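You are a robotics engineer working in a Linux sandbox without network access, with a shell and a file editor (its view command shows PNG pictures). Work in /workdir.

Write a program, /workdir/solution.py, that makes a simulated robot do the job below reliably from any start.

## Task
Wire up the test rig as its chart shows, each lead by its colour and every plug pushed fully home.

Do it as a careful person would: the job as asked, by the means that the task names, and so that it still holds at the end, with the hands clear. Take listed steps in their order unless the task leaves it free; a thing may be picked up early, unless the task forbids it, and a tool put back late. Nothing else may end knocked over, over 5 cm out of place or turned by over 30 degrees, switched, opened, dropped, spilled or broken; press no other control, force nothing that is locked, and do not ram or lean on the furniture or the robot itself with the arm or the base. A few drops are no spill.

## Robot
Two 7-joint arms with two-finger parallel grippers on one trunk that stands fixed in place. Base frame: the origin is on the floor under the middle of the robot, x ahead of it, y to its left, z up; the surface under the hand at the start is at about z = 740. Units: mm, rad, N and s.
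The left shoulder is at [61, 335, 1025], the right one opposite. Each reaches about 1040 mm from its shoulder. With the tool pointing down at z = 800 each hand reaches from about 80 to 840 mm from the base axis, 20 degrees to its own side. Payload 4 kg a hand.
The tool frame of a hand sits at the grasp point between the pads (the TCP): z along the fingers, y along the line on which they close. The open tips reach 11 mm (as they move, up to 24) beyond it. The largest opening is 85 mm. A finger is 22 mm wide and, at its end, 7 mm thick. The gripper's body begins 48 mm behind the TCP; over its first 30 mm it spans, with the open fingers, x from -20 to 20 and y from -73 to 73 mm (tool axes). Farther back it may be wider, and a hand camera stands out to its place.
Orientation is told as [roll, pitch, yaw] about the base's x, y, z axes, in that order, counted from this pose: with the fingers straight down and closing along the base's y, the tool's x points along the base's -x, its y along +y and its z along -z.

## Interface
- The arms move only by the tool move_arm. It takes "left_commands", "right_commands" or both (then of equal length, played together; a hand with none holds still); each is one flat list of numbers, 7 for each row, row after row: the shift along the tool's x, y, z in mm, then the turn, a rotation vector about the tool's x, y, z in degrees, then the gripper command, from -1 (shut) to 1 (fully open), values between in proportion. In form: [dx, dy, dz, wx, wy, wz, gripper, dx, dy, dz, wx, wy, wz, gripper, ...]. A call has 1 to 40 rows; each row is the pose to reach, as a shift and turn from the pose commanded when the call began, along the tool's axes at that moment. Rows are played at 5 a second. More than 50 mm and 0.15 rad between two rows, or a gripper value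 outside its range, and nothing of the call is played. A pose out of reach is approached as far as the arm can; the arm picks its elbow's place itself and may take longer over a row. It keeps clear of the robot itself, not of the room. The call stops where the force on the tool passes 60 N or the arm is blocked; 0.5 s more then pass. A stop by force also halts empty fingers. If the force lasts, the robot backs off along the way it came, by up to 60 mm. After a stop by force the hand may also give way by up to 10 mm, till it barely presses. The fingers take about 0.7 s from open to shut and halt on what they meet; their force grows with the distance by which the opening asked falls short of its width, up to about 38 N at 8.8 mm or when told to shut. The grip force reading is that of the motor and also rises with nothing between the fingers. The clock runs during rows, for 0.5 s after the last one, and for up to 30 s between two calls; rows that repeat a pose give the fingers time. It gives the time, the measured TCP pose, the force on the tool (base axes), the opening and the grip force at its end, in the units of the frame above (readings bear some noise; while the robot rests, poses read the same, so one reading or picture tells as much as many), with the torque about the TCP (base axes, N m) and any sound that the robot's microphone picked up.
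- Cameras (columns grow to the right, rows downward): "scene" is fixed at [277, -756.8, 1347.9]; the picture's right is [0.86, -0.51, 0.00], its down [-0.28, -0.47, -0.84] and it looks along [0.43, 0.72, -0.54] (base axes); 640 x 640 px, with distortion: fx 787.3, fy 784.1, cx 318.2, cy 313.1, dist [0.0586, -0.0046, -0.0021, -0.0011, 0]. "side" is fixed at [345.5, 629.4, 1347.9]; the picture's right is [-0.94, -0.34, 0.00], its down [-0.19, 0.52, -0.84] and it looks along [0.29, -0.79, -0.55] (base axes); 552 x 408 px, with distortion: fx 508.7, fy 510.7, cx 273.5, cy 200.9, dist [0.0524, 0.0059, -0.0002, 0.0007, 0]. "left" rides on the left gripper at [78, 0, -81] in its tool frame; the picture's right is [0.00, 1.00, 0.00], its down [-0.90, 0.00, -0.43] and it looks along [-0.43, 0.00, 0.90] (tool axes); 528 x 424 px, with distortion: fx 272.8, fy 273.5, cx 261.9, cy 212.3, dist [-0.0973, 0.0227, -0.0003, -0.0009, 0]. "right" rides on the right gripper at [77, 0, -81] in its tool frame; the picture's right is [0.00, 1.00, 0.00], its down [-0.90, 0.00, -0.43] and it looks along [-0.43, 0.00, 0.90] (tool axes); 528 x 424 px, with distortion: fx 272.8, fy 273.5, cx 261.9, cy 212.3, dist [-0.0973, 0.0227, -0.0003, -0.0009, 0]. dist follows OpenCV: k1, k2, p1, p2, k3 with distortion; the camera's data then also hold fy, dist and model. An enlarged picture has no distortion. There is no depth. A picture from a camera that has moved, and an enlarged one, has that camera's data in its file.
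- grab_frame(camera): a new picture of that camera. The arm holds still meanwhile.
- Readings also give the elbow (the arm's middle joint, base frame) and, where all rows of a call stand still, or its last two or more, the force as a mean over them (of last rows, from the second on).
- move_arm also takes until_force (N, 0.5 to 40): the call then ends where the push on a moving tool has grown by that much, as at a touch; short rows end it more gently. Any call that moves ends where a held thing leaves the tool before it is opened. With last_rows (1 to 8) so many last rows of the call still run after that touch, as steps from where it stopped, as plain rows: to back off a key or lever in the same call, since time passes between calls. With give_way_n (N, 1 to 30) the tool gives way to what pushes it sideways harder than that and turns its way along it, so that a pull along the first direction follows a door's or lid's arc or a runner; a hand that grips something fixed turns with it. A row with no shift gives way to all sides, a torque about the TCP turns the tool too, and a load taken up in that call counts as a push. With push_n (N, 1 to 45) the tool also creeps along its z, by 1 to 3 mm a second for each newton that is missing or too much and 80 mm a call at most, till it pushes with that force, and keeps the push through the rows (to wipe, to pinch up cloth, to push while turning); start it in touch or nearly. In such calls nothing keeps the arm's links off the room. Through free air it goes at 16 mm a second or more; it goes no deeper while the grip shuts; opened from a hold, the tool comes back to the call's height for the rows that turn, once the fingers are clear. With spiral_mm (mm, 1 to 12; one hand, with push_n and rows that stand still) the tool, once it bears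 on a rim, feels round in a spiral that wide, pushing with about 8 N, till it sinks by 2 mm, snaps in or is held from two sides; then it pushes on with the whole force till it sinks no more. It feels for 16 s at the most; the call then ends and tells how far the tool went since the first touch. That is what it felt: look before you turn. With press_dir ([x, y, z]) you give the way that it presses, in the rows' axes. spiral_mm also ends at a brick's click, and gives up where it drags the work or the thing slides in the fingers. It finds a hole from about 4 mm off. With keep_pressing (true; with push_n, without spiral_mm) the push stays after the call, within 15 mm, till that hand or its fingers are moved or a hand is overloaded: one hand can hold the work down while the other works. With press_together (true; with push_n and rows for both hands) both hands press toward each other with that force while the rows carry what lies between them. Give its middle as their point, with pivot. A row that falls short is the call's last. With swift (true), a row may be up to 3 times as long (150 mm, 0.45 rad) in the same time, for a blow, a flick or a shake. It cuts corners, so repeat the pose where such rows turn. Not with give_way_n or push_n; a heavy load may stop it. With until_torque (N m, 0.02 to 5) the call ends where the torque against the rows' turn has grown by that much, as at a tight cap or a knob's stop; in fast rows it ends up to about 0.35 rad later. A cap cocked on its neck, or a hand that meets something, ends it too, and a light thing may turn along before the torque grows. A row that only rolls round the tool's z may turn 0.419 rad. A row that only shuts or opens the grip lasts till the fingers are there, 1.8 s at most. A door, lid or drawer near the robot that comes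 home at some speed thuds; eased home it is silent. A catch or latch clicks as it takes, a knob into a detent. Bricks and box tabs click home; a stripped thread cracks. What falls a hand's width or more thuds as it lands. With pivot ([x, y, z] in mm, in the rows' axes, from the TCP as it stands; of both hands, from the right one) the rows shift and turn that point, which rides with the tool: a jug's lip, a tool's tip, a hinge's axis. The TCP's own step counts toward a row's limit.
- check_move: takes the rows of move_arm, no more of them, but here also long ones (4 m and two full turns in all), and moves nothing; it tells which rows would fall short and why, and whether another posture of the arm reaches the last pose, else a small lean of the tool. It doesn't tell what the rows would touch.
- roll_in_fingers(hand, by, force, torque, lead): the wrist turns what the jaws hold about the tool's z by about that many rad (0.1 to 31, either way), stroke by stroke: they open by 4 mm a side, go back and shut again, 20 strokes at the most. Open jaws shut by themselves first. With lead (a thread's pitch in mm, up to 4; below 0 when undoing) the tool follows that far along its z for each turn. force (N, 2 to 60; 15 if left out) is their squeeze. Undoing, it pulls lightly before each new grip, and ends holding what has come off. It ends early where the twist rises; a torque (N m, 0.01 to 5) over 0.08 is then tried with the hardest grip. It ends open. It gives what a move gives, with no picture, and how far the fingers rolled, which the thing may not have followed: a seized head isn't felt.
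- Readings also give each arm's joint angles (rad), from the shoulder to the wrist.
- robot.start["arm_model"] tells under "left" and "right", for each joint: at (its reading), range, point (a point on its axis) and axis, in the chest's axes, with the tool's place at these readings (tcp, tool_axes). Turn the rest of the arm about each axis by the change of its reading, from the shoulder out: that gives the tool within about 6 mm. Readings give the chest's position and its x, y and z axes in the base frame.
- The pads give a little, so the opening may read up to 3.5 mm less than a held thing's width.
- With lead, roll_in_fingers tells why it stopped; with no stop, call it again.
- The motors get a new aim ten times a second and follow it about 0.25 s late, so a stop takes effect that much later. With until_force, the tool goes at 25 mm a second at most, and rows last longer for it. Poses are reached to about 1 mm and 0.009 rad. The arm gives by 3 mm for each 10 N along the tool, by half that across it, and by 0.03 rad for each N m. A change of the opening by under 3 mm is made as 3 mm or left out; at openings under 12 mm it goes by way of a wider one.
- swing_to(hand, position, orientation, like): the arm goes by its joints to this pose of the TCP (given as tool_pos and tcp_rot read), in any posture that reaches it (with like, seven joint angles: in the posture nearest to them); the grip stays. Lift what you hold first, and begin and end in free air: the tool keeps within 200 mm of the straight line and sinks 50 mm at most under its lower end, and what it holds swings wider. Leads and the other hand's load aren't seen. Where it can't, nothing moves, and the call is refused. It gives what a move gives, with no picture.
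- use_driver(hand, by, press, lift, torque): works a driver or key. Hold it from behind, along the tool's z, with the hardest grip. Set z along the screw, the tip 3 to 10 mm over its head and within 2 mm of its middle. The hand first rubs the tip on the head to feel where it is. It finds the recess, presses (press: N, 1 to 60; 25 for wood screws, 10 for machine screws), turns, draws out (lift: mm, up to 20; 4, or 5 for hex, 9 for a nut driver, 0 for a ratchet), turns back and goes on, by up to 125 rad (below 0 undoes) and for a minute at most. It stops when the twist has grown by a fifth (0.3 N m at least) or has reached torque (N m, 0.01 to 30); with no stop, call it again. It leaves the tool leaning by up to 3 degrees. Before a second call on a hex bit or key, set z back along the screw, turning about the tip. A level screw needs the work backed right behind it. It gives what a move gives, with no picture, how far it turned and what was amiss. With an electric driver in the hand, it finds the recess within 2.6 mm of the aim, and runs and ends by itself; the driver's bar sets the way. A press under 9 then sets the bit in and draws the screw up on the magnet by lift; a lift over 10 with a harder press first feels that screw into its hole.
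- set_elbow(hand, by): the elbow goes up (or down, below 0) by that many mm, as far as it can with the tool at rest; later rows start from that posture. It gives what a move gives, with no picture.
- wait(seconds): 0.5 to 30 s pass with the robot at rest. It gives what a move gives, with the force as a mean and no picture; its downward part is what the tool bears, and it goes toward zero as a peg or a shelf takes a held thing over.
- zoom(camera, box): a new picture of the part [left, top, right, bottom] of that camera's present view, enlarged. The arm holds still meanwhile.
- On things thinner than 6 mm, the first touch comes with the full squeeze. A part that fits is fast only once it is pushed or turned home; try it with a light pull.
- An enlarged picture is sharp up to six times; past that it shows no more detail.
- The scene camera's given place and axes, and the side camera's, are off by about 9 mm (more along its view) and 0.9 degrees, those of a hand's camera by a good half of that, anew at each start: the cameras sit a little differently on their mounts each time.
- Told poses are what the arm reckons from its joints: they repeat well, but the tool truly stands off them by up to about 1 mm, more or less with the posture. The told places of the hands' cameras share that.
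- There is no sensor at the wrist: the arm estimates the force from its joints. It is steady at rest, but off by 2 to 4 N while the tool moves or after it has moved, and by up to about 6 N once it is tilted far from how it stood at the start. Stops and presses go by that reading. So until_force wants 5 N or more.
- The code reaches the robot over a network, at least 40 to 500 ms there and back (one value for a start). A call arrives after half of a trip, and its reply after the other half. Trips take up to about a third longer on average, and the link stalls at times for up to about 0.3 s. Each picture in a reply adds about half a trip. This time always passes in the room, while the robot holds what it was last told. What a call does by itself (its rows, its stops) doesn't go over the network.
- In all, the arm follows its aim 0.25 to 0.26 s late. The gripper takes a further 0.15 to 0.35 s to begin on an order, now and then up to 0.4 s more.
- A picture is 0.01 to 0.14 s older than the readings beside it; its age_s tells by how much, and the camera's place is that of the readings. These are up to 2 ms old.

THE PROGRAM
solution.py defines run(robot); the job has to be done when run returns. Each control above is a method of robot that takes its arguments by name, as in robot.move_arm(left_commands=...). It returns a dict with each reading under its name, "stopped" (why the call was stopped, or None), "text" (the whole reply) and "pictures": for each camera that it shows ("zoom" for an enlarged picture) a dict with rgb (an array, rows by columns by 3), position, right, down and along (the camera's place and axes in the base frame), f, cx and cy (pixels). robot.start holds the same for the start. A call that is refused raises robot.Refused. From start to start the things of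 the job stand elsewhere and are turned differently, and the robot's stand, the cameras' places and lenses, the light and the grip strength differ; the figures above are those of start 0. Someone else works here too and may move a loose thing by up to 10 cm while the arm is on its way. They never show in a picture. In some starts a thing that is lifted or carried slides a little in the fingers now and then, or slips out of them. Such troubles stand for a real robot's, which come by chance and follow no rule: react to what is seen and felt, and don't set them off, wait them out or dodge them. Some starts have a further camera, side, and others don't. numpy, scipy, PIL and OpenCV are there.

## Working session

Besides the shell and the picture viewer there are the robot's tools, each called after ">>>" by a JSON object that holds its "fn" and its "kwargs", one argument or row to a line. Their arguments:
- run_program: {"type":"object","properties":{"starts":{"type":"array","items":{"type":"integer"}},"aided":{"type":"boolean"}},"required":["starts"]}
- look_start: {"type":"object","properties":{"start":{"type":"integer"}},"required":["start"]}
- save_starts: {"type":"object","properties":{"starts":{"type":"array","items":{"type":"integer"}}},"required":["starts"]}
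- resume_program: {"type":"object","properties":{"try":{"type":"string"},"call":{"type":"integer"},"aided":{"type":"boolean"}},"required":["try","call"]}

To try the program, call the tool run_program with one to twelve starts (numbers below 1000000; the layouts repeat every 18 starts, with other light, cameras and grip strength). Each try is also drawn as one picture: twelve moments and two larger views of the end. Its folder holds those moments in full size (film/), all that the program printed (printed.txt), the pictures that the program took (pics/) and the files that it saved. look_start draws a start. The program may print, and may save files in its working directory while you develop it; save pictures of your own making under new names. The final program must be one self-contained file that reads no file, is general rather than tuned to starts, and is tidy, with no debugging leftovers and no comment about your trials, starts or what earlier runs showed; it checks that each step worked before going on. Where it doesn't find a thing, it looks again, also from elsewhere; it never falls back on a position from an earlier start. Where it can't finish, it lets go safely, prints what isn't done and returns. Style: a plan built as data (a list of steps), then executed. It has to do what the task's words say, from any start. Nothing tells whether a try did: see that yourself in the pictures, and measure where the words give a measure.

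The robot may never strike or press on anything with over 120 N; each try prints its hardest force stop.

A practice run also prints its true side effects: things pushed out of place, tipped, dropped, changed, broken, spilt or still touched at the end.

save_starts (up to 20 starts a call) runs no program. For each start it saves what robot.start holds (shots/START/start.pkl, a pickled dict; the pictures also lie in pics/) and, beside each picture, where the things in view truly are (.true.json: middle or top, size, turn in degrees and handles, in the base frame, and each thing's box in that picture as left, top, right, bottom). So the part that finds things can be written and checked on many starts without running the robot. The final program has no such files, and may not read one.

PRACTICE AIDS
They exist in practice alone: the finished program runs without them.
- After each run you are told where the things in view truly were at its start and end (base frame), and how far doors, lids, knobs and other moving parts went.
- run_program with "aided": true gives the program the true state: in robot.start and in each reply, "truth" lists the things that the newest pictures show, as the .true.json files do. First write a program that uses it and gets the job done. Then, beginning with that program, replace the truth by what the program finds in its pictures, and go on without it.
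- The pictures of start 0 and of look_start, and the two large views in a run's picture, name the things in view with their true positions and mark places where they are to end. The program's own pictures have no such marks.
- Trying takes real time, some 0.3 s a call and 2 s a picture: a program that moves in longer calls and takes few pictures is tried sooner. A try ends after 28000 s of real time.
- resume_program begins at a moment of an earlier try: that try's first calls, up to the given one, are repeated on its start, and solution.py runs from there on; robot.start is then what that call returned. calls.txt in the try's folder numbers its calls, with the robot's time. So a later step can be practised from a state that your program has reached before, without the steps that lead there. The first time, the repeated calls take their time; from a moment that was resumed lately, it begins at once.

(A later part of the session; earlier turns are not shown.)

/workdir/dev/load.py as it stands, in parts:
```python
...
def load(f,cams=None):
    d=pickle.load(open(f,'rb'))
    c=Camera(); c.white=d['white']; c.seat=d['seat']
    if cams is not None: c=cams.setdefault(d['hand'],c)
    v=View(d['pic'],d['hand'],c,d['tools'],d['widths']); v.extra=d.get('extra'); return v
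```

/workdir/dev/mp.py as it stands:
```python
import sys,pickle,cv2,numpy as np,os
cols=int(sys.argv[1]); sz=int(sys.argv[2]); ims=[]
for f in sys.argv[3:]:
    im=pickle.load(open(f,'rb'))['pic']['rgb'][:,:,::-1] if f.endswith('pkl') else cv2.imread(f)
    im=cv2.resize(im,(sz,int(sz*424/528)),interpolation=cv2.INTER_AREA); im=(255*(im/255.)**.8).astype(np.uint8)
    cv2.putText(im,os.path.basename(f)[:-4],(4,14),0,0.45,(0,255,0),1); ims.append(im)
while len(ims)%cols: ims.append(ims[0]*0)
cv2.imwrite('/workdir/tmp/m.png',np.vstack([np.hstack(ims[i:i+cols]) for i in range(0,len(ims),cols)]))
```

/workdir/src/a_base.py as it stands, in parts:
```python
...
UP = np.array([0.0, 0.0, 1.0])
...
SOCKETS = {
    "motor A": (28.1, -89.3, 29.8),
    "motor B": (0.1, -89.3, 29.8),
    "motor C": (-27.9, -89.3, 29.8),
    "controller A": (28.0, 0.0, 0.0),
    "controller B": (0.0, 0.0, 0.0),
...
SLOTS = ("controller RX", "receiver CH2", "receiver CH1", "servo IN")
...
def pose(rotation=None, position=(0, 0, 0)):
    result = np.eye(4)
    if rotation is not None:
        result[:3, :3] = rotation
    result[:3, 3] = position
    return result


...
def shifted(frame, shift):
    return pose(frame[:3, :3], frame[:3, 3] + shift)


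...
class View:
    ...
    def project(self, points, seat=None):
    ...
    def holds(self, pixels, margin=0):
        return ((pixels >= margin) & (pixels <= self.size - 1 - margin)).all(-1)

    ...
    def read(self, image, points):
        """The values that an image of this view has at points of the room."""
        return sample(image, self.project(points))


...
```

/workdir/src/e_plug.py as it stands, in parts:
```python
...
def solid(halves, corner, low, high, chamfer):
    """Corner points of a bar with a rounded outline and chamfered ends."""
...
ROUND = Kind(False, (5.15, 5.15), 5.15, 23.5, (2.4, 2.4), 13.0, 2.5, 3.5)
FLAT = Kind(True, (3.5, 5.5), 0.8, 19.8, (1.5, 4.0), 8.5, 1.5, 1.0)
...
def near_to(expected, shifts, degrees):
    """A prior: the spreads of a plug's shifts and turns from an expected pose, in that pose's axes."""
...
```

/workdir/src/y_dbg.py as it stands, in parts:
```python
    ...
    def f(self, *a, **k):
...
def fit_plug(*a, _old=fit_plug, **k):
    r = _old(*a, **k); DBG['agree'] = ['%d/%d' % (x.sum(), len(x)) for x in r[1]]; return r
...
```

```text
                                                                                                                                                      
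                                                                                                                                                      
                                                                                                                                                      
                                                                                                                                                      
                                                                                                                                                      
                                                                                                                                                      
                                                                                                                                                      
                                                                                                                                                      
                                                                                                                                                      
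                                                                                                                                                      

SETBACKS
  0
HOME [2, 2, 2, 2, 2]

start 3: the program ran to its end; ended at 447 s after 413 calls; force stops 0; side effects: none; picture: runs/016_start3/film.png
truly, at the start (base frame, mm): blue lead middle [786.0, -311.0, 743.0]; blue plug middle [809.0, -237.0, 745.0], turned -33.0 degrees; blue plug middle [844.0, -259.0, 745.0], turned -33.0 degrees; yellow lead middle [690.0, -301.0, 743.0]; yellow plug middle [662.0, -228.0, 745.0], turned 5.0 degrees; yellow plug middle [704.0, -224.0, 745.0], turned 5.0 degrees; orange lead middle [567.0, -316.0, 743.0]; orange plug middle [541.0, -242.0, 745.0], turned 3.0 degrees; orange plug middle [583.0, -239.0, 745.0], turned 3.0 degrees; green lead middle [688.0, 295.0, 742.0]; green plug middle [694.0, 222.0, 743.0], turned 22.0 degrees; green plug middle [733.0, 237.0, 743.0], turned 22.0 degrees; purple lead middle [564.0, 303.0, 742.0]; purple plug middle [548.0, 231.0, 743.0], turned 4.0 degrees; purple plug middle [590.0, 234.0, 743.0], turned 4.0 degrees
truly, at the end (base frame, mm): blue lead middle [694.0, -82.0, 880.0]; blue plug middle [693.0, -134.0, 823.0], turned 20.0 degrees; blue plug middle [693.0, -45.0, 793.0], turned 61.0 degrees; yellow lead middle [665.0, -82.0, 880.0]; yellow plug middle [665.0, -134.0, 823.0], turned 6.0 degrees; yellow plug middle [665.0, -45.0, 793.0], turned 59.0 degrees; orange lead middle [638.0, -82.0, 880.0]; orange plug middle [637.0, -134.0, 823.0], turned 18.0 degrees; orange plug middle [637.0, -45.0, 793.0], turned 61.0 degrees; green lead middle [676.0, 89.0, 850.0]; green plug middle [705.0, 122.0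, 808.0], turned -91.0 degrees; green plug middle [630.0, 106.0, 778.0], turned -90.0 degrees; purple lead middle [662.0, 56.0, 845.0]; purple plug middle [630.0, 76.0, 778.0], turned -91.0 degrees; purple plug middle [643.0, 9.0, 794.0], turned -90.0 degrees; rear wing middle [650.0, 505.0, 751.0], turned 0.0 degrees
one: all leads are plugged in as the chart shows
                                                                                                                                                      
                                                                                                                                                      
                                                                                                                                                      
                                                                                                                                                      
                                                                                                                                                      
                                                                                                                                                      
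                                                                                                                                                      
                                                                                                                                                      
                                                                                                                                                      
                                                                                                                                                      
                                                                                                                                                      
                                                                                                                                                      
                                                                                                                                                      
                                                                                                                                                      
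                                                                                                                                                      
                                                                                                                                                      

SETBACKS
  0
HOME [2, 2, 2, 2, 2]

start 5: the program ran to its end; ended at 494 s after 422 calls; force stops 0; side effects: none; picture: runs/016_start5/film.png
truly, at the start (base frame, mm): blue lead middle [850.0, -382.0, 743.0]; blue plug middle [794.0, -328.0, 745.0], turned 31.0 degrees; blue plug middle [830.0, -306.0, 745.0], turned 31.0 degrees; yellow lead middle [506.0, -247.0, 743.0]; yellow plug middle [531.0, -173.0, 745.0], turned -34.0 degrees; yellow plug middle [566.0, -196.0, 745.0], turned -33.0 degrees; orange lead middle [439.0, -256.0, 743.0]; orange plug middle [435.0, -178.0, 745.0], turned -13.0 degrees; orange plug middle [476.0, -187.0, 745.0], turned -13.0 degrees; green lead middle [655.0, 231.0, 743.0]; green plug middle [674.0, 166.0, 743.0], turned 37.0 degrees; green plug middle [704.0, 172.0, 743.0], turned 28.0 degrees; purple lead middle [613.0, 205.0, 743.0]; purple plug middle [591.0, 135.0, 743.0], turned -1.0 degrees; purple plug middle [630.0, 133.0, 744.0], turned -4.0 degrees
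truly, at the end (base frame, mm): blue lead middle [693.0, -131.0, 880.0]; blue plug middle [693.0, -183.0, 824.0], turned 10.0 degrees; blue plug middle [693.0, -95.0, 793.0], turned 56.0 degrees; yellow lead middle [667.0, -131.0, 880.0]; yellow plug middle [665.0, -184.0, 824.0], turned 3.0 degrees; yellow plug middle [665.0, -95.0, 793.0], turned 54.0 degrees; orange lead middle [639.0, -132.0, 880.0]; orange plug middle [637.0, -184.0, 824.0], turned 5.0 degrees; orange plug middle [637.0, -95.0, 794.0], turned 54.0 degrees; green lead middle [667.0, 42.0, 854.0]; green plug middle [630.0, 56.0, 778.0], turned 90.0 degrees; green plug middle [705.0, 72.0, 808.0], turned 90.0 degrees; purple lead middle [656.0, 6.0, 849.0]; purple plug middle [630.0, 27.0, 778.0], turned -89.0 degrees; purple plug middle [643.0, -41.0, 794.0], turned -90.0 degrees; motor heatsink middle [560.0, 450.0, 749.0], turned -90.0 degrees
one: all leads are plugged in as the chart shows
                                                                                                                                                      
                                                                                                                                                      
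                                                                                                                                                      
                                                                                                                                                      
                                                                                                                                                      
                                                                                                                                                      
                                                                                                                                                      
                                                                                                                                                      
                                                                                                                                                      
                                                                                                                                                      
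                                                                                                                                                      
                                                                                                                                                      
                                                                                                                                                      
                                                                                                                                                      
                                                                                                                                                      
                                                                                                                                                      

SETBACKS
  0
HOME [2, 2, 2, 2, 2]

start 7: the program ran to its end; ended at 721 s after 659 calls; force stops 0; side effects: none; picture: runs/016_start7/film.png
truly, at the start (base frame, mm): blue lead middle [752.0, -362.0, 743.0]; blue plug middle [753.0, -284.0, 745.0], turned -16.0 degrees; blue plug middle [793.0, -295.0, 745.0], turned -16.0 degrees; yellow lead middle [492.0, -306.0, 743.0]; yellow plug middle [471.0, -231.0, 745.0], turned 0.0 degrees; yellow plug middle [513.0, -231.0, 745.0], turned 1.0 degrees; orange lead middle [492.0, -378.0, 745.0]; orange plug middle [452.0, -310.0, 745.0], turned 16.0 degrees; orange plug middle [494.0, -300.0, 745.0], turned 13.0 degrees; green lead middle [639.0, 254.0, 742.0]; green plug middle [635.0, 180.0, 743.0], turned 14.0 degrees; green plug middle [675.0, 190.0, 743.0], turned 14.0 degrees; purple lead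 middle [410.0, 143.0, 742.0]; purple plug middle [429.0, 71.0, 743.0], turned 31.0 degrees; purple plug middle [465.0, 93.0, 743.0], turned 31.0 degrees
truly, at the end (base frame, mm): blue lead middle [645.0, -131.0, 880.0]; blue plug middle [643.0, -184.0, 824.0], turned 18.0 degrees; blue plug middle [643.0, -95.0, 794.0], turned 59.0 degrees; yellow lead middle [623.0, -135.0, 879.0]; yellow plug middle [615.0, -184.0, 824.0], turned 3.0 degrees; yellow plug middle [615.0, -95.0, 794.0], turned 50.0 degrees; orange lead middle [580.0, -136.0, 878.0]; orange plug middle [587.0, -95.0, 794.0], turned -65.0 degrees; orange plug middle [587.0, -184.0, 823.0], turned -57.0 degrees; green lead middle [624.0, 41.0, 852.0]; green plug middle [655.0, 72.0, 808.0], turned -90.0 degrees; green plug middle [580.0, 56.0, 778.0], turned -89.0 degrees; purple lead middle [610.0, 7.0, 846.0]; purple plug middle [580.0, 26.0, 778.0], turned -89.0 degrees; purple plug middle [593.0, -41.0, 794.0], turned -90.0 degrees; motor heatsink middle [510.0, 450.0, 749.0], turned -90.0 degrees
                                                                              
                                                                                                                                                      
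                                                                                                                                                      
                                                                                                                                                      
                                                                                                                                                      
                                                                                                                                                      
                                                                                                                                                      
                                                                                                                                                      
                                                                                                                                                      
                                                                                                                                                      
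                                                                                                                                                      
                                                                                                                                                      
                                                                                                                                                      
                                                                                                                                                      
                                                                                                                                                      

SETBACKS
  26
  104s pickup: the orange lead is in the way of the yellow one
  436s pluginR: the green plug does not stay over receiver CH1
  493s inspect: not every plug is home
  500s unplugL: the left hand fell short of its aim
  504s takestock: the left hand fell short of its aim
HOME [2, 1, 2, 2, 2]

start 12: the program ran to its end; ended at 539 s after 440 calls; force stops 0; side effects: none; picture: runs/016_start12/film.png
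truly, at the start (base frame, mm): blue lead middle [721.0, -309.0, 743.0]; blue plug middle [679.0, -243.0, 745.0], turned 18.0 degrees; blue plug middle [719.0, -230.0, 745.0], turned 18.0 degrees; yellow lead middle [503.0, -171.0, 743.0]; yellow plug middle [477.0, -97.0, 745.0], turned 4.0 degrees; yellow plug middle [519.0, -94.0, 745.0], turned 4.0 degrees; orange lead middle [502.0, -306.0, 743.0]; orange plug middle [505.0, -229.0, 748.0], turned -18.0 degrees; orange plug middle [547.0, -241.0, 745.0], turned -20.0 degrees; green lead middle [780.0, 302.0, 742.0]; green plug middle [756.0, 232.0, 743.0], turned -2.0 degrees; green plug middle [798.0, 231.0, 743.0], turned -2.0 degrees; purple lead middle [512.0, 300.0, 742.0]; purple plug middle [499.0, 228.0, 743.0], turned 6.0 degrees; purple plug middle [541.0, 232.0, 743.0], turned 6.0 degrees; wiring chart middle [855.0, -32.0, 873.0], turned -92.0 degrees
truly, at the end (base frame, mm): blue lead middle [644.0, -31.0, 880.0]; blue plug middle [643.0, -84.0, 823.0], turned 17.0 degrees; blue plug middle [643.0, 5.0, 794.0], turned 56.0 degrees; yellow lead middle [614.0, -32.0, 880.0]; yellow plug middle [615.0, -84.0, 824.0], turned 9.0 degrees; yellow plug middle [615.0, 5.0, 794.0], turned 58.0 degrees; orange lead middle [589.0, -32.0, 880.0]; orange plug middle [587.0, -84.0, 824.0], turned 2.0 degrees; orange plug middle [587.0, 5.0, 794.0], turned 52.0 degrees; green lead middle [623.0, 141.0, 853.0]; green plug middle [655.0, 172.0, 808.0], turned -92.0 degrees; green plug middle [580.0, 156.0, 778.0], turned -90.0 degrees; purple lead middle [608.0, 106.0, 847.0]; purple plug middle [580.0, 127.0, 778.0], turned -90.0 degrees; purple plug middle [593.0, 59.0, 794.0], turned -91.0 degrees; motor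 heatsink middle [510.0, 550.0, 749.0], turned -90.0 degrees
                                                                                   
                                                                                                                                                      
                                                                                                                                                      
                                                                                                                                                      
                                                                                                                                                      
                                                                                                                                                      
                                                                                                                                                      
                                                                                                                                                      
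                                                                                                                                                      
                                                                                                                                                      
                                                                                                                                                      
                                                                                                                                                      
                                                                                                                                                      
                                                                                                                                                      
                                                                                                                                                      
                                                                                                                                                      

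SETBACKS
  2
  344s takefirst: the fingers did not get the purple plug
  359s takefirst: the fingers did not get the purple plug
HOME [2, 2, 2, 2, 2]

start 13: the program ran to its end; ended at 654 s after 450 calls; force stops 0; side effects: none; picture: runs/016_start13/film.png
truly, at the start (base frame, mm): blue lead middle [804.0, -363.0, 743.0]; blue plug middle [779.0, -290.0, 745.0], turned 3.0 degrees; blue plug middle [821.0, -287.0, 745.0], turned 3.0 degrees; yellow lead middle [717.0, -408.0, 743.0]; yellow plug middle [698.0, -332.0, 745.0], turned -2.0 degrees; yellow plug middle [740.0, -333.0, 745.0], turned -1.0 degrees; orange lead middle [623.0, -260.0, 755.0]; orange plug middle [575.0, -204.0, 746.0], turned 29.0 degrees; orange plug middle [611.0, -184.0, 746.0], turned 29.0 degrees; green lead middle [797.0, 218.0, 742.0]; green plug middle [743.0, 167.0, 743.0], turned -29.0 degrees; green plug middle [780.0, 146.0, 743.0], turned -29.0 degrees; purple lead middle [575.0, 140.0, 742.0]; purple plug middle [583.0, 66.0, 743.0], turned 22.0 degrees; purple plug middle [620.0, 81.0, 743.0], turned 21.0 degrees
truly, at the end (base frame, mm): blue lead middle [744.0, -131.0, 880.0]; blue plug middle [743.0, -184.0, 824.0], turned 16.0 degrees; blue plug middle [743.0, -95.0, 794.0], turned 57.0 degrees; yellow lead middle [715.0, -131.0, 880.0]; yellow plug middle [715.0, -184.0, 823.0], turned 10.0 degrees; yellow plug middle [715.0, -95.0, 794.0], turned 57.0 degrees; orange lead middle [670.0, -130.0, 877.0]; orange plug middle [687.0, -184.0, 824.0], turned 11.0 degrees; orange plug middle [687.0, -95.0, 794.0], turned 59.0 degrees; green lead middle [727.0, 40.0, 850.0]; green plug middle [755.0, 72.0, 808.0], turned -90.0 degrees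; green plug middle [680.0, 56.0, 778.0], turned -90.0 degrees; purple lead middle [712.0, 6.0, 845.0]; purple plug middle [680.0, 26.0, 778.0], turned -88.0 degrees; purple plug middle [693.0, -41.0, 794.0], turned -90.0 degrees; motor heatsink middle [610.0, 450.0, 749.0], turned -90.0 degrees
                                                                                                          
                                                                                                                                                      
                                                                                                                                                      
                                                                                                                                                      
                                                                                                                                                      
                                                                                                                                                      
                                                                                                                                                      
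                                                                                                                                                      
                                                                                                                                                      
                                                                                                                                                      
                                                                                                                                                      
                                                                                                                                                      
                                                                                                                                                      
                                                                                                                                                      
                                                                                                                                                      
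                                                                                                                                                      

SETBACKS
  2
  40s surveyrig: the sockets seen do not fit the rig
  203s takefirst: the hands would touch
HOME [2, 2, 2, 2, 2]

start 14: the program ran to its end; ended at 465 s after 432 calls; force stops 0; side effects: none; picture: runs/016_start14/film.png
truly, at the start (base frame, mm): blue lead middle [743.0, -455.0, 743.0]; blue plug middle [713.0, -383.0, 745.0], turned 7.0 degrees; blue plug middle [755.0, -378.0, 745.0], turned 7.0 degrees; yellow lead middle [617.0, -448.0, 743.0]; yellow plug middle [614.0, -370.0, 745.0], turned -14.0 degrees; yellow plug middle [655.0, -380.0, 745.0], turned -14.0 degrees; orange lead middle [440.0, -334.0, 743.0]; orange plug middle [396.0, -269.0, 745.0], turned 18.0 degrees; orange plug middle [436.0, -255.0, 745.0], turned 18.0 degrees; green lead middle [735.0, 127.0, 742.0]; green plug middle [679.0, 79.0, 743.0], turned -32.0 degrees; green plug middle [715.0, 56.0, 743.0], turned -32.0 degrees; purple lead middle [445.0, 74.0, 742.0]; purple plug middle [461.0, 1.0, 743.0], turned 28.0 degrees; purple plug middle [498.0, 21.0, 743.0], turned 28.0 degrees; motor heatsink middle [510.0, 400.0, 749.0], turned -90.0 degrees
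truly, at the end (base frame, mm): blue lead middle [646.0, -181.0, 880.0]; blue plug middle [643.0, -234.0, 824.0], turned 17.0 degrees; blue plug middle [643.0, -145.0, 794.0], turned 56.0 degrees; yellow lead middle [616.0, -181.0, 880.0]; yellow plug middle [615.0, -234.0, 824.0], turned 9.0 degrees; yellow plug middle [615.0, -145.0, 793.0], turned 60.0 degrees; orange lead middle [590.0, -180.0, 880.0]; orange plug middle [587.0, -233.0, 824.0], turned 3.0 degrees; orange plug middle [587.0, -145.0, 794.0], turned 52.0 degrees; green lead middle [624.0, -9.0, 853.0]; green plug middle [655.0, 22.0, 808.0], turned -90.0 degrees; green plug middle [580.0, 6.0, 778.0], turned -89.0 degrees; purple lead middle [609.0, -44.0, 847.0]; purple plug middle [580.0, -24.0, 778.0], turned -89.0 degrees; purple plug middle [593.0, -91.0, 794.0], turned -90.0 degrees; motor heatsink middle [510.0, 400.0, 749.0], turned -90.0 degrees
rt shows
                                                                                                                                                      
                                                                                                                                                      
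                                                                                                                                                      
                                                                                                                                                      
                                                                                                                                                      
                                                                                                                                                      
                                                                                                                                                      
                                                                                                                                                      
                                                                                                                                                      
                                                                                                                                                      
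                                                                                                                                                      
                                                                                                                                                      
                                                                                                                                                      
                                                                                                                                                      
                                                                                                                                                      
                                                                                                                                                      

SETBACKS
  1
  141s takefirst: the hands would touch
HOME [2, 2, 2, 2, 2]

start 16: the program ran to its end; ended at 679 s after 519 calls; force stops 0; side effects: none; picture: runs/016_start16/film.png
truly, at the start (base frame, mm): blue lead middle [726.0, -289.0, 743.0]; blue plug middle [676.0, -229.0, 745.0], turned 24.0 degrees; blue plug middle [715.0, -212.0, 745.0], turned 24.0 degrees; yellow lead middle [588.0, -308.0, 743.0]; yellow plug middle [596.0, -230.0, 745.0], turned -22.0 degrees; yellow plug middle [635.0, -245.0, 745.0], turned -21.0 degrees; orange lead middle [552.0, -245.0, 743.0]; orange plug middle [521.0, -177.0, 745.0], turned 17.0 degrees; orange plug middle [561.0, -165.0, 745.0], turned 17.0 degrees; green lead middle [779.0, 229.0, 742.0]; green plug middle [759.0, 158.0, 743.0], turned 1.0 degrees; green plug middle [801.0, 159.0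, 743.0], turned 1.0 degrees; purple lead middle [574.0, 367.0, 742.0]; purple plug middle [587.0, 294.0, 743.0], turned 26.0 degrees; purple plug middle [625.0, 312.0, 743.0], turned 26.0 degrees; wiring chart middle [879.0, -100.0, 873.0], turned -86.0 degrees
truly, at the end (base frame, mm): blue lead middle [645.0, -31.0, 880.0]; blue plug middle [643.0, -84.0, 823.0], turned 18.0 degrees; blue plug middle [643.0, 5.0, 793.0], turned 56.0 degrees; yellow lead middle [617.0, -32.0, 880.0]; yellow plug middle [615.0, -84.0, 823.0], turned 17.0 degrees; yellow plug middle [615.0, 5.0, 793.0], turned 60.0 degrees; orange lead middle [581.0, -37.0, 880.0]; orange plug middle [587.0, -84.0, 824.0], turned 19.0 degrees; orange plug middle [587.0, 5.0, 794.0], turned 65.0 degrees; green lead middle [635.0, 189.0, 805.0]; green plug middle [655.0, 172.0, 808.0], turned 90.0 degrees; green plug middle [580.0, 156.0, 778.0], turned 91.0 degrees; purple lead middle [606.0, 107.0, 848.0]; purple plug middle [580.0, 126.0, 778.0], turned -90.0 degrees; purple plug middle [593.0, 59.0, 794.0], turned -90.0 degrees; motor heatsink middle [510.0, 550.0, 749.0], turned -90.0 degrees
             
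                                                                                                                                                      
                                                                                                                                                      
                                                                                                                                                      
                                                                                                                                                      
                                                                                                                                                      
                                                                                                                                                      
                                                                                                                                                      
                                                                                                                                                      
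                                                                                                                                                      
                                                                                                                                                      
                                                                                                                                                      
                                                                                                                                                      
                                                                                                                                                      
                                                                                                                                                      

SETBACKS
  5
  463s pluginR: stopped in row 3 (left hand): the held thing left the tool; the commanded pose is now the 
  472s takesecond: the left hand fell short of its aim
  476s takesecond: the left hand fell short of its aim
  484s takesecond: the left hand fell short of its aim
  599s measureplugs: the green plug sits badly in the right hand
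HOME [2, 2, 2, 2, 2]
```

```bash
cd /workdir; grep -n "" runs/016_start7/printed.txt | grep -v "^\S*\s*$" | awk 'length<330' | sed -n '1,400p' | grep -E "^\S*\[|setback|MOVE|standing|line|!|DETOUR" | cut -c1-260
```

```text
1:[0 s c0 p0] survey_rig  [] w 85.3 85.3
6:[15 s c17 p10] read_wiring  [] w 85.3 85.3
14:[19 s c21 p12] pick_up blue [] w 85.3 85.3
15:    line 290 z [742. 742. 742. 742. 742. 742. 742. 742. 742. 742.] grips [(0, 'r', -19, 2), (5, 'r', -19, 2), (6, 'r', -35, 8)]
17:      ! c27 ["stopped in row 10 (right hand): the force on the tool changed by as much as was asked; the commanded pose now lies on the row's line, as far along as the tool got"]
20:[36 s c30 p14] take_first blue [] w 23.5 3.2
28:[49 s c39 p16] take_second blue [] w 10.4 26.4
35:[58 s c46 p18] measure_plugs blue [] w 10.4 9.9
39:[60 s c51 p22] plug_in blue ['right'] w 10.4 9.9
43:      ! c72 ['heard: snap']
49:[81 s c75 p25] plug_in blue ['left'] w 10.4 16.8
56:      ! c96 ['heard: snap']
62:[100 s c99 p29] pick_up yellow [] w 16.8 16.8
63:    line 292 z [742. 742. 742. 742. 742. 742. 742. 742. 742. 742.] grips [(65, 'r', 1, 0), (66, 'r', 22, 6), (71, 'r', -19, 6)]
64:setback: the orange lead is in the way of the yellow one
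65:[104 s c101 p30] take_stock  [] w 23.5 24.1
67:[104 s c101 p30] pick_up orange [] w 23.5 24.1
69:    line 290 z [742. 742. 742. 742. 742. 742. 742. 742. 742. 742.] grips [(0, 'r', 13, 0), (5, 'r', 13, 0), (6, 'r', 31, 6)]
71:      ! c108 ["stopped in row 10 (right hand): the force on the tool changed by as much as was asked; the commanded pose now lies on the row's line, as far along as the tool got"]
74:[120 s c111 p32] lay_down orange [] w 23.5 2.9
78:[134 s c119 p33] pick_up yellow [] w 23.5 26.1
79:    line 307 z [745. 745. 743. 742. 742. 742. 742. 743. 744. 744. 744.] grips [(5, 'r', -1, 0), (6, 'r', 20, 6), (11, 'r', -23, 6)]
81:      ! c129 ["stopped in row 10 (right hand): the force on the tool changed by as much as was asked; the commanded pose now lies on the row's line, as far along as the tool got"]
84:[156 s c132 p37] take_first yellow [] w 23.5 3.2
92:[168 s c141 p39] take_second yellow [] w 9.9 26.1
101:[178 s c150 p42] measure_plugs yellow [] w 9.9 10.4
105:[180 s c155 p46] plug_in yellow ['right'] w 9.9 10.4
109:      ! c174 ['heard: snap']
115:[199 s c177 p49] plug_in yellow ['left'] w 9.9 16.8
119:      ! c196 ['heard: snap']
125:[219 s c199 p51] pick_up orange [] w 16.8 16.8
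126:    line 291 z [742. 742. 742. 742. 742. 742. 742. 742. 742. 742.] grips [(0, 'r', -8, 0), (5, 'r', -8, 0), (6, 'r', -26, 6)]
128:      ! c207 ["stopped in row 9 (left hand): the force on the tool changed by as much as was asked; the commanded pose now lies on the row's line, as far along as the tool got"]
131:[237 s c210 p54] take_first orange [] w 2.3 23.5
139:[249 s c219 p56] take_second orange [] w 26.4 10.4
146:[259 s c226 p58] measure_plugs orange [] w 9.9 10.4
150:[260 s c231 p62] plug_in orange ['right'] w 9.9 10.4
154:      ! c249 ['heard: snap']
160:[279 s c252 p65] plug_in orange ['left'] w 9.9 16.8
164:      ! c271 ['heard: snap']
170:[299 s c274 p67] pick_up purple [] w 16.8 16.8
171:    line 282 z [742. 742. 742. 742. 742. 742. 742. 742. 742. 742.] grips [(0, 'l', 34, 2), (5, 'l', 34, 2), (6, 'l', 50, 8)]
174:      ! c281 ["stopped in row 10 (left hand): the force on the tool changed by as much as was asked; the commanded pose now lies on the row's line, as far along as the tool got"]
177:[316 s c284 p69] take_first purple [] w 0.3 23.5
185:[330 s c293 p71] take_second purple [] w 26.4 10.7
192:[341 s c300 p73] measure_plugs purple [] w 11.3 11.3
196:[343 s c305 p77] plug_in purple ['right'] w 11.3 10.7
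203:      ! c325 ['heard: snap']
209:[363 s c328 p82] plug_in purple ['left'] w 10.7 17.7
216:      ! c347 ['heard: snap']
222:[383 s c350 p86] pick_up green [] w 17.7 17.7
223:    line 278 z [742. 742. 742. 742. 742. 742. 742. 742. 742. 742.] grips [(0, 'l', 11, 2), (5, 'l', 11, 2), (6, 'l', 27, 4)]
225:      ! c356 ["stopped in row 10 (left hand): the force on the tool changed by as much as was asked; the commanded pose now lies on the row's line, as far along as the tool got"]
228:[399 s c359 p88] take_first green [] w 0.0 23.5
236:[412 s c368 p90] take_second green [] w 26.1 11.3
243:[423 s c375 p92] measure_plugs green [] w 10.7 11.3
247:[426 s c380 p96] plug_in green ['right'] w 10.7 11.3
258:setback: the green plug does not stay over receiver CH1
259:[436 s c394 p103] take_stock  [] w 10.7 11.3
261:[438 s c396 p103] measure_plugs green [] w 10.7 11.3
265:[441 s c401 p107] plug_in green ['right'] w 10.7 11.3
270:      ! c419 ['heard: snap']
276:[460 s c422 p110] plug_in green ['left'] w 10.7 17.7
281:      ! c438 ['heard: snap']
287:[480 s c441 p112] inspect  [] w 17.7 17.7
288:    standing purple left -0.9 ['37/101', '70/101']
289:    standing purple right -0.9 ['77/103', '42/103']
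290:    standing green left -1.0 ['44/103', '70/105']
291:    standing green right -1.0 ['36/100', '75/103']
292:    standing blue left -1.3 ['64/105', '44/104']
293:    standing blue right -1.0 ['28/107', '63/103']
294:    standing yellow left 1.9 ['73/104', '47/103']
295:    standing yellow right -1.1 ['69/107', '47/103']
296:    standing orange left -0.9 ['48/104', '68/102']
297:    standing orange right 2.0 ['68/107', '48/101']
298:    standing yellow left 1.6 ['72/105', '46/104']
299:    standing orange right 1.7 ['67/108', '45/105']
301:    standing yellow left 1.4 ['70/99', '43/97']
302:    standing orange right 1.6 ['67/104', '37/92']
303:setback: not every plug is home
304:[493 s c453 p120] take_stock  [] w 17.7 17.7
306:[493 s c453 p120] unplug yellow ['left'] w 17.7 17.7
307:    MOVE the left hand fell short of its aim unplug 1607 [('left', array([  9.3,   6.2, -11.8]), 462, array([ 0.1,  1.4, -1.4,  1.8,  2.4,  1.3,  1.5]))]
308:setback: the left hand fell short of its aim
309:[500 s c456 p120] take_stock  [] w 21.2 17.7
311:    MOVE the left hand fell short of its aim let_go 1347 [('left', array([-9.6, -5.7, 11.8]), 426, array([ 0.1,  1.4, -1.4,  1.9,  2.3,  1.4,  1.5]))]
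312:setback: the left hand fell short of its aim
313:[504 s c459 p120] take_stock  [] w 25.5 17.7
316:[507 s c461 p120] unplug yellow ['left'] w 25.5 17.7
317:    MOVE the left hand fell short of its aim unplug 1607 [('left', array([  9.9,   6.4, -11.5]), 462, array([ 0.1,  1.4, -1.4,  1.8,  2.4,  1.3,  1.5]))]
318:setback: the left hand fell short of its aim
319:[512 s c464 p120] take_stock  [] w 21.5 17.7
321:    MOVE the left hand fell short of its aim let_go 1347 [('left', array([-9.7, -5.3, 11. ]), 425, array([ 0.1,  1.4, -1.4,  1.9,  2.3,  1.4,  1.4]))]
322:setback: the left hand fell short of its aim
323:[517 s c467 p120] take_stock  [] w 25.5 17.7
326:[519 s c469 p120] unplug yellow ['left'] w 25.5 17.7
327:    MOVE the left hand fell short of its aim unplug 1607 [('left', array([ 10.7,   5.9, -11.3]), 462, array([ 0.1,  1.4, -1.4,  1.8,  2.4,  1.3,  1.5]))]
328:setback: the left hand fell short of its aim
329:[525 s c472 p120] take_stock  [] w 21.5 17.7
331:    MOVE the left hand fell short of its aim let_go 1347 [('left', array([-10.8,  -5.5,  11.5]), 425, array([ 0.1,  1.4, -1.4,  1.9,  2.3,  1.4,  1.4]))]
332:setback: the left hand fell short of its aim
333:[530 s c475 p120] take_stock  [] w 26.4 17.7
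336:[532 s c477 p120] unplug yellow ['left'] w 26.4 17.7
337:    MOVE the left hand fell short of its aim unplug 1607 [('left', array([ 10. ,   6.3, -11.4]), 462, array([ 0.1,  1.4, -1.4,  1.8,  2.4,  1.3,  1.5]))]
338:setback: the left hand fell short of its aim
339:[537 s c480 p120] take_stock  [] w 21.5 17.7
341:    MOVE the left hand fell short of its aim let_go 1347 [('left', array([-9.4, -5.4, 11.2]), 427, array([ 0.1,  1.4, -1.4,  1.9,  2.3,  1.4,  1.4]))]
342:setback: the left hand fell short of its aim
343:[543 s c483 p120] take_stock  [] w 26.1 17.7
346:[545 s c485 p120] unplug yellow ['left'] w 26.1 17.7
347:    MOVE the left hand fell short of its aim unplug 1607 [('left', array([ 10.2,   6.7, -11.1]), 462, array([ 0.1,  1.4, -1.4,  1.8,  2.4,  1.3,  1.5]))]
348:setback: the left hand fell short of its aim
349:[550 s c488 p120] take_stock  [] w 21.5 17.7
351:    MOVE the left hand fell short of its aim let_go 1347 [('left', array([-10.2,  -5.8,  10.9]), 427, array([ 0.1,  1.4, -1.4,  1.9,  2.3,  1.4,  1.4]))]
352:setback: the left hand fell short of its aim
353:[557 s c491 p120] take_stock  [] w 26.1 17.7
356:[559 s c493 p120] unplug yellow ['left'] w 26.1 17.7
357:    MOVE the left hand fell short of its aim unplug 1607 [('left', array([ 11. ,   5.8, -10.7]), 462, array([ 0.1,  1.4, -1.4,  1.8,  2.4,  1.3,  1.5]))]
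358:setback: the left hand fell short of its aim
359:[564 s c496 p120] take_stock  [] w 22.0 17.7
361:    MOVE the left hand fell short of its aim let_go 1347 [('left', array([-10.8,  -5.7,  10.6]), 426, array([ 0.1,  1.3, -1.4,  1.9,  2.3,  1.3,  1.4]))]
362:setback: the left hand fell short of its aim
363:[569 s c499 p120] take_stock  [] w 26.1 17.7
366:[572 s c501 p120] unplug yellow ['left'] w 26.1 17.7
367:    MOVE the left hand fell short of its aim unplug 1607 [('left', array([ 11.1,   6.4, -10.4]), 462, array([ 0.1,  1.4, -1.3,  1.8,  2.4,  1.3,  1.5]))]
368:setback: the left hand fell short of its aim
369:[577 s c504 p120] take_stock  [] w 22.3 17.7
371:    MOVE the left hand fell short of its aim let_go 1347 [('left', array([-10.5,  -5.8,  10.8]), 427, array([ 0.1,  1.3, -1.4,  1.9,  2.3,  1.3,  1.4]))]
372:setback: the left hand fell short of its aim
373:[582 s c507 p120] take_stock  [] w 26.4 17.7
376:[584 s c509 p120] unplug yellow ['left'] w 26.4 17.7
377:    MOVE the left hand fell short of its aim unplug 1607 [('left', array([ 10.6,   6.3, -11.2]), 462, array([ 0.1,  1.4, -1.3,  1.8,  2.4,  1.3,  1.5]))]
378:setback: the left hand fell short of its aim
379:[588 s c512 p120] take_stock  [] w 21.5 17.7
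381:    MOVE the left hand fell short of its aim let_go 1347 [('left', array([-10.8,  -5.8,  10.9]), 425, array([ 0.1,  1.3, -1.4,  1.9,  2.3,  1.3,  1.4]))]
382:setback: the left hand fell short of its aim
383:[594 s c515 p120] take_stock  [] w 26.1 17.7
386:[596 s c517 p120] unplug yellow ['left'] w 26.1 17.7
387:    MOVE the left hand fell short of its aim unplug 1607 [('left', array([ 10.1,   6.4, -11.2]), 462, array([ 0.1,  1.4, -1.3,  1.8,  2.4,  1.3,  1.4]))]
388:setback: the left hand fell short of its aim
389:[601 s c520 p120] take_stock  [] w 21.2 17.7
391:    MOVE the left hand fell short of its aim let_go 1347 [('left', array([-10.2,  -5.4,  10.7]), 425, array([ 0.1,  1.3, -1.3,  1.9,  2.3,  1.3,  1.4]))]
392:setback: the left hand fell short of its aim
393:[607 s c523 p120] take_stock  [] w 26.1 17.7
396:[609 s c525 p120] unplug yellow ['left'] w 26.1 17.7
397:    MOVE the left hand fell short of its aim unplug 1607 [('left', array([ 10.7,   6.4, -11. ]), 462, array([ 0.1,  1.4, -1.3,  1.8,  2.3,  1.3,  1.4]))]
398:setback: the left hand fell short of its aim
399:[614 s c528 p120] take_stock  [] w 22.0 17.7
```

View /workdir/runs/016_start7/film.png

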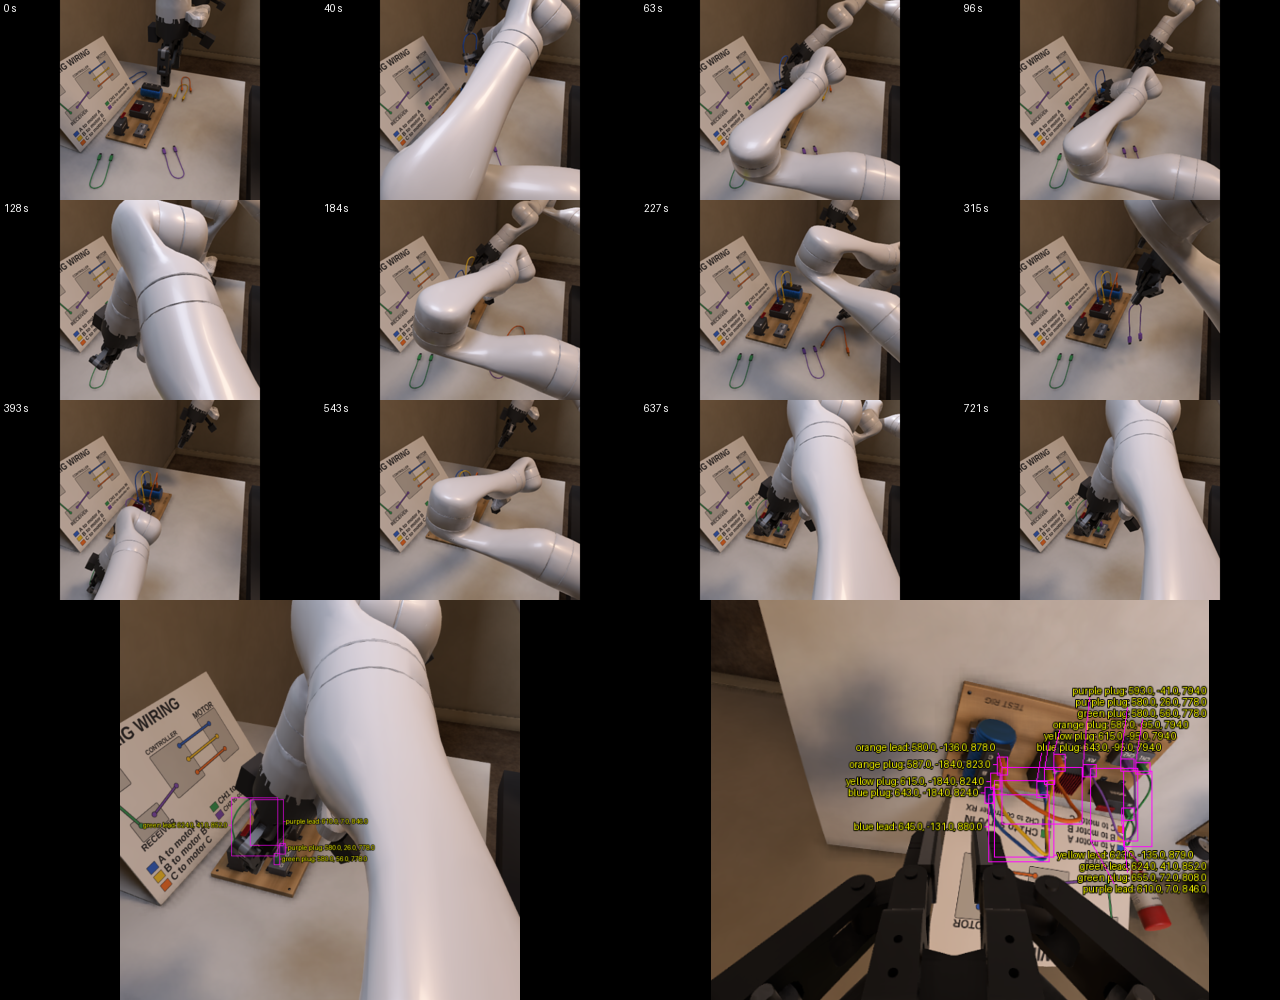

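```bash
cd /workdir; grep -h standing runs/016_*/printed.txt | awk '{print $2,$3,$4}' | sort | awk '{k=$1" "$2; a[k]=a[k]" "$3} END{for(k in a) print k, a[k]}' | sort; ls runs/016_start7/*inspect*; cat dev/load.py; sed -n 247,260p runs/016_start7/printed.txt | cut -c1-250; grep -n "pop" runs/016_*/printed.txt | cut -c1-200
```

```text
blue left  -0.3 -0.5 -0.5 -0.6 -0.7 -1.0 -1.0 -1.2 -1.2 -1.3 -1.5 0.0
blue right  -0.0 -0.1 -0.5 -0.5 -0.6 -0.7 -0.8 -1.0 -1.0 -1.2 0.1 0.5
green left  -0.2 -0.3 -0.6 -0.6 -0.6 -0.8 -1.0 -1.1 -1.2 0.2 1.1 1.3
green right  -0.1 -0.4 -0.4 -0.5 -0.6 -0.6 -0.7 -0.8 -0.9 -0.9 -1.0 -1.4
orange left  -0.1 -0.2 -0.3 -0.3 -0.3 -0.5 -0.6 -0.6 -0.9 0.5 0.7 1.1 2.5 2.6
orange right  -0.0 -0.1 -0.1 -0.4 -0.4 0.0 0.0 0.3 1.2 1.2 1.5 1.5 1.6 1.7 1.8 2.0 2.1 2.2
purple left  -0.1 -0.2 -0.2 -0.3 -0.3 -0.4 -0.5 -0.7 -0.8 -0.8 -0.9 -1.2
purple right  -0.1 -0.2 -0.2 -0.3 -0.4 -0.7 -0.7 -0.8 -0.9 0.4 0.5 0.9
yellow left  -0.3 -0.3 -0.3 -0.4 -0.7 -0.7 -0.9 0.5 1.2 1.4 1.6 1.9
yellow right  -0.1 -0.2 -0.2 -0.2 -0.4 -0.7 -0.8 -1.0 -1.1 -1.2 -1.4 0.3
runs/016_start7/113__inspect_left.pkl
runs/016_start7/114__inspect_right.pkl
runs/016_start7/115__inspect_left.pkl
runs/016_start7/116__inspect_right.pkl
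runs/016_start7/117__inspect_left.pkl
runs/016_start7/118__inspect_right.pkl
runs/016_start7/119__inspect_left.pkl
runs/016_start7/120__inspect_right.pkl
runs/016_start7/123__inspect_left.pkl
runs/016_start7/124__inspect_right.pkl
runs/016_start7/125__inspect_left.pkl
runs/016_start7/126__inspect_right.pkl
runs/016_start7/127__inspect_left.pkl
runs/016_start7/128__inspect_right.pkl
runs/016_start7/129__inspect_left.pkl
runs/016_start7/130__inspect_right.pkl
runs/016_start7/133__inspect_left.pkl
runs/016_start7/134__inspect_right.pkl
runs/016_start7/135__inspect_left.pkl
runs/016_start7/136__inspect_right.pkl
runs/016_start7/137__inspect_left.pkl
runs/016_start7/138__inspect_right.pkl
runs/016_start7/139__inspect_left.pkl
runs/016_start7/140__inspect_right.pkl
import sys,pickle,glob,os; sys.path.insert(0,'/workdir/src')
import numpy as np
np.set_printoptions(precision=2,suppress=True,linewidth=200)
for f in sorted(glob.glob('/workdir/src/[a-x]_*.py')): exec(compile(open(f).read(),f,'exec'))
def load(f,cams=None):
    d=pickle.load(open(f,'rb'))
    c=Camera(); c.white=d['white']; c.seat=d['seat']
    if cams is not None: c=cams.setdefault(d['hand'],c)
    v=View(d['pic'],d['hand'],c,d['tools'],d['widths']); v.extra=d.get('extra'); return v
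[426 s c380 p96] plug_in green ['right'] w 10.7 11.3
    elbow right 1230.0 -> 1169.0 [0.6 0.2 0.1] [ 0.4  1.2 -1.4  1.8  2.1  1.8  1.1]
    ring left [array([0.4, 0.5])]
    ring right [array([-1.3, -0.1])]
    held right corner [-0.1 -0.2  8.4] lean 55.6 agree ['42/65', '53/75'] err [-0.4  0.1 -0.2]
    ring left [array([0.4, 0.5])]
    ring right [array([-1.1, -0. ])]
    held right corner [-0.2  0.   8.6] lean 55.8 agree ['42/66', '53/74'] err [-0.2 -0.2 -0.4]
    ring left [array([0.4, 0.5])]
    ring right [array([-1.1, -0. ])]
    held right corner [-0.2  0.1  8.6] lean 56.3 agree ['42/65', '53/75'] err [-0.3 -0.2  0.4]
setback: the green plug does not stay over receiver CH1
[436 s c394 p103] take_stock  [] w 10.7 11.3
    margins [((0.01, 4), 1022), ((0.2, 6), 1133)]
runs/016_start7/printed.txt:418:      ! c548 ['heard: pop']
runs/016_start7/printed.txt:449:      ! c586 ['heard: pop']
```

```bash
cd /workdir; python3 dev/mp.py 2 640 runs/016_start7/11[5-8]_*.pkl
```

```text
(no output)
```

View /workdir/tmp/m.png

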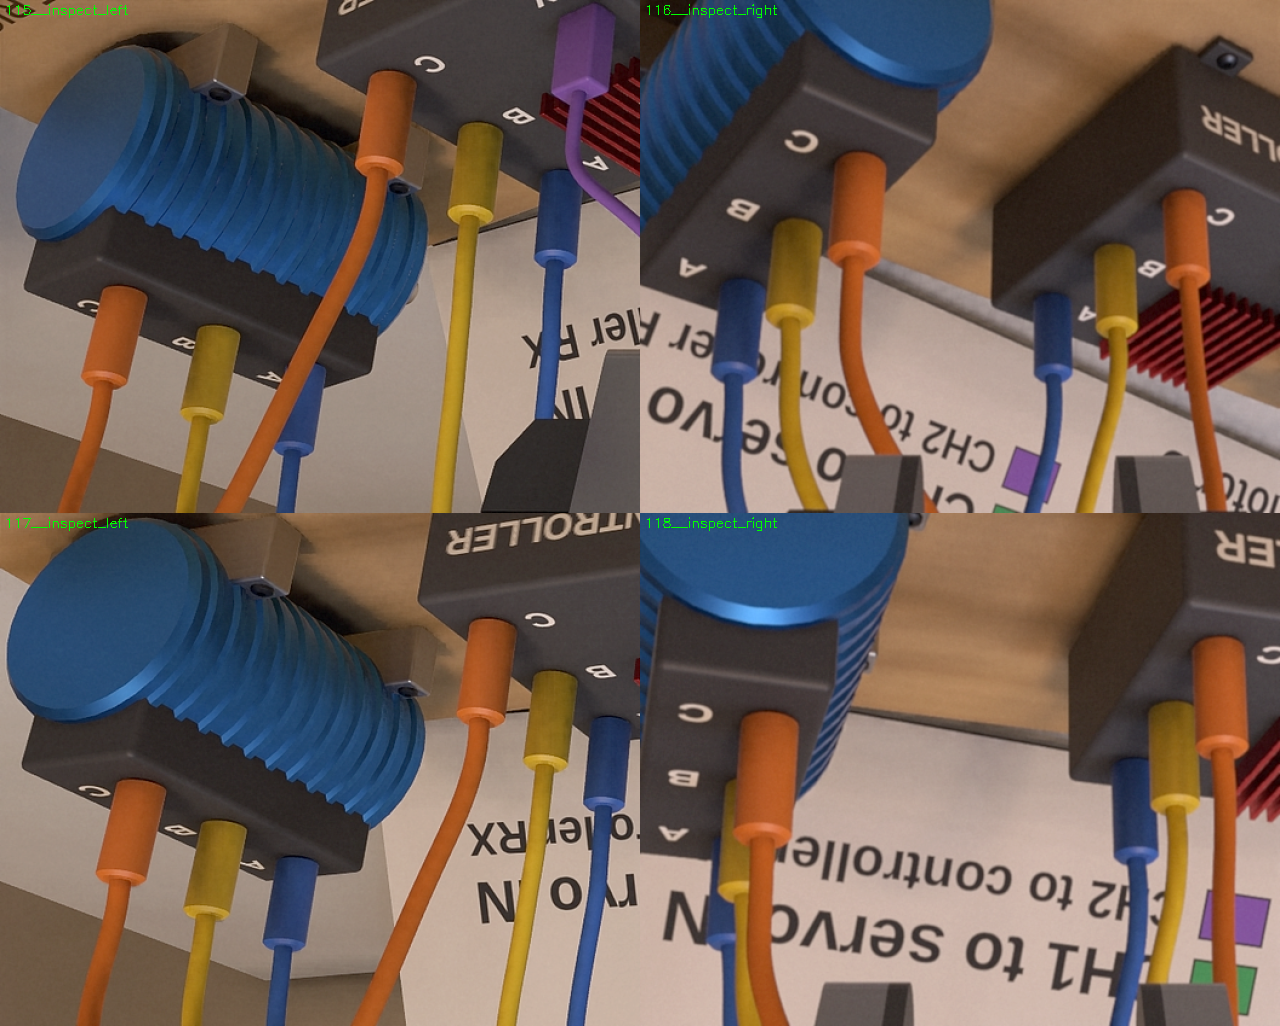

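```bash
cd /workdir/dev; cat > t_st.py <<'E'
exec(open('load.py').read())
import copy
W={'blue':('controller A','motor A'),'yellow':('controller B','motor B'),'orange':('controller C','motor C'),'purple':('receiver CH2','controller RX'),'green':('servo IN','receiver CH1')}
_pe=plug_edges
import collections
res=collections.defaultdict(list)
for run in sorted(glob.glob('../runs/016_*')):
    fs=sorted(glob.glob(run+'/*inspect*.pkl'))[:8]
    for a,b in zip(fs[::2],fs[1::2]):
        vs=[load(a),load(b)]; rig=vs[0].extra['rig']
        for c,ends in W.items():
            kind=FLAT if ends[0] in SLOTS else ROUND
            k2=copy.copy(kind); k2.pin=solid((1,1),1,2,5,0.3)
            for n in ends:
                seat=rig@pose(None,SOCKETS[n])
                if not all(v.holds(v.project(seat[:3,3]),10) for v in vs): continue
                fits=[fit_plug(vs,c,k2,shifted(seat,h*UP),near_to(seat,(1,1,20),(3,3,3))) for h in (0,4)]
                p,ag=max(fits,key=lambda f:sum(x.sum() for x in f[1]))
                res[n].append('%.1f'%(p[2,3]-seat[2,3]) if max(x.sum() for x in ag)>30 else 'None')
for n in res: print(n,*res[n])
E
python3 t_st.py
```

```text
receiver CH2 -0.2 -0.4 -0.2 -1.2 -0.5 -0.7 -0.3 -0.3 -0.1 -0.9
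controller RX -0.2 -0.3 0.4 0.9 -0.3 -0.7 -0.4 -0.1 0.4 -0.9
servo IN -0.3 -0.8 -1.0 0.3 -0.6 -0.6 -0.6 -0.9 -0.2 -1.0
receiver CH1 -0.4 -0.7 -0.4 -1.4 -0.6 -0.9 -0.5 -0.6 -0.1 -1.0
controller A -0.5 -0.5 0.0 -1.5 -0.6 -0.7 -1.0 -1.3 -0.3 -1.3 1.5
motor A -0.5 -0.0 0.5 -1.2 -0.1 -0.7 -0.6 -0.5 0.1 -0.9 2.4 2.3
controller B -0.4 -0.3 -0.7 -1.5 -0.3 -0.7 0.5 -0.9 -0.3 1.9 1.6 1.4
motor B -0.4 -0.2 0.3 -1.4 -0.2 -0.8 -0.2 -0.8 -0.1 -1.1 1.9 -1.6
controller C -0.4 -0.3 -0.3 -1.2 -0.2 -0.6 -0.4 -0.6 -0.2 -0.9 1.3 -1.5
motor C -0.4 0.0 0.3 1.2 -0.1 0.0 -0.1 -0.4 -0.0 2.0 1.7 1.6
```

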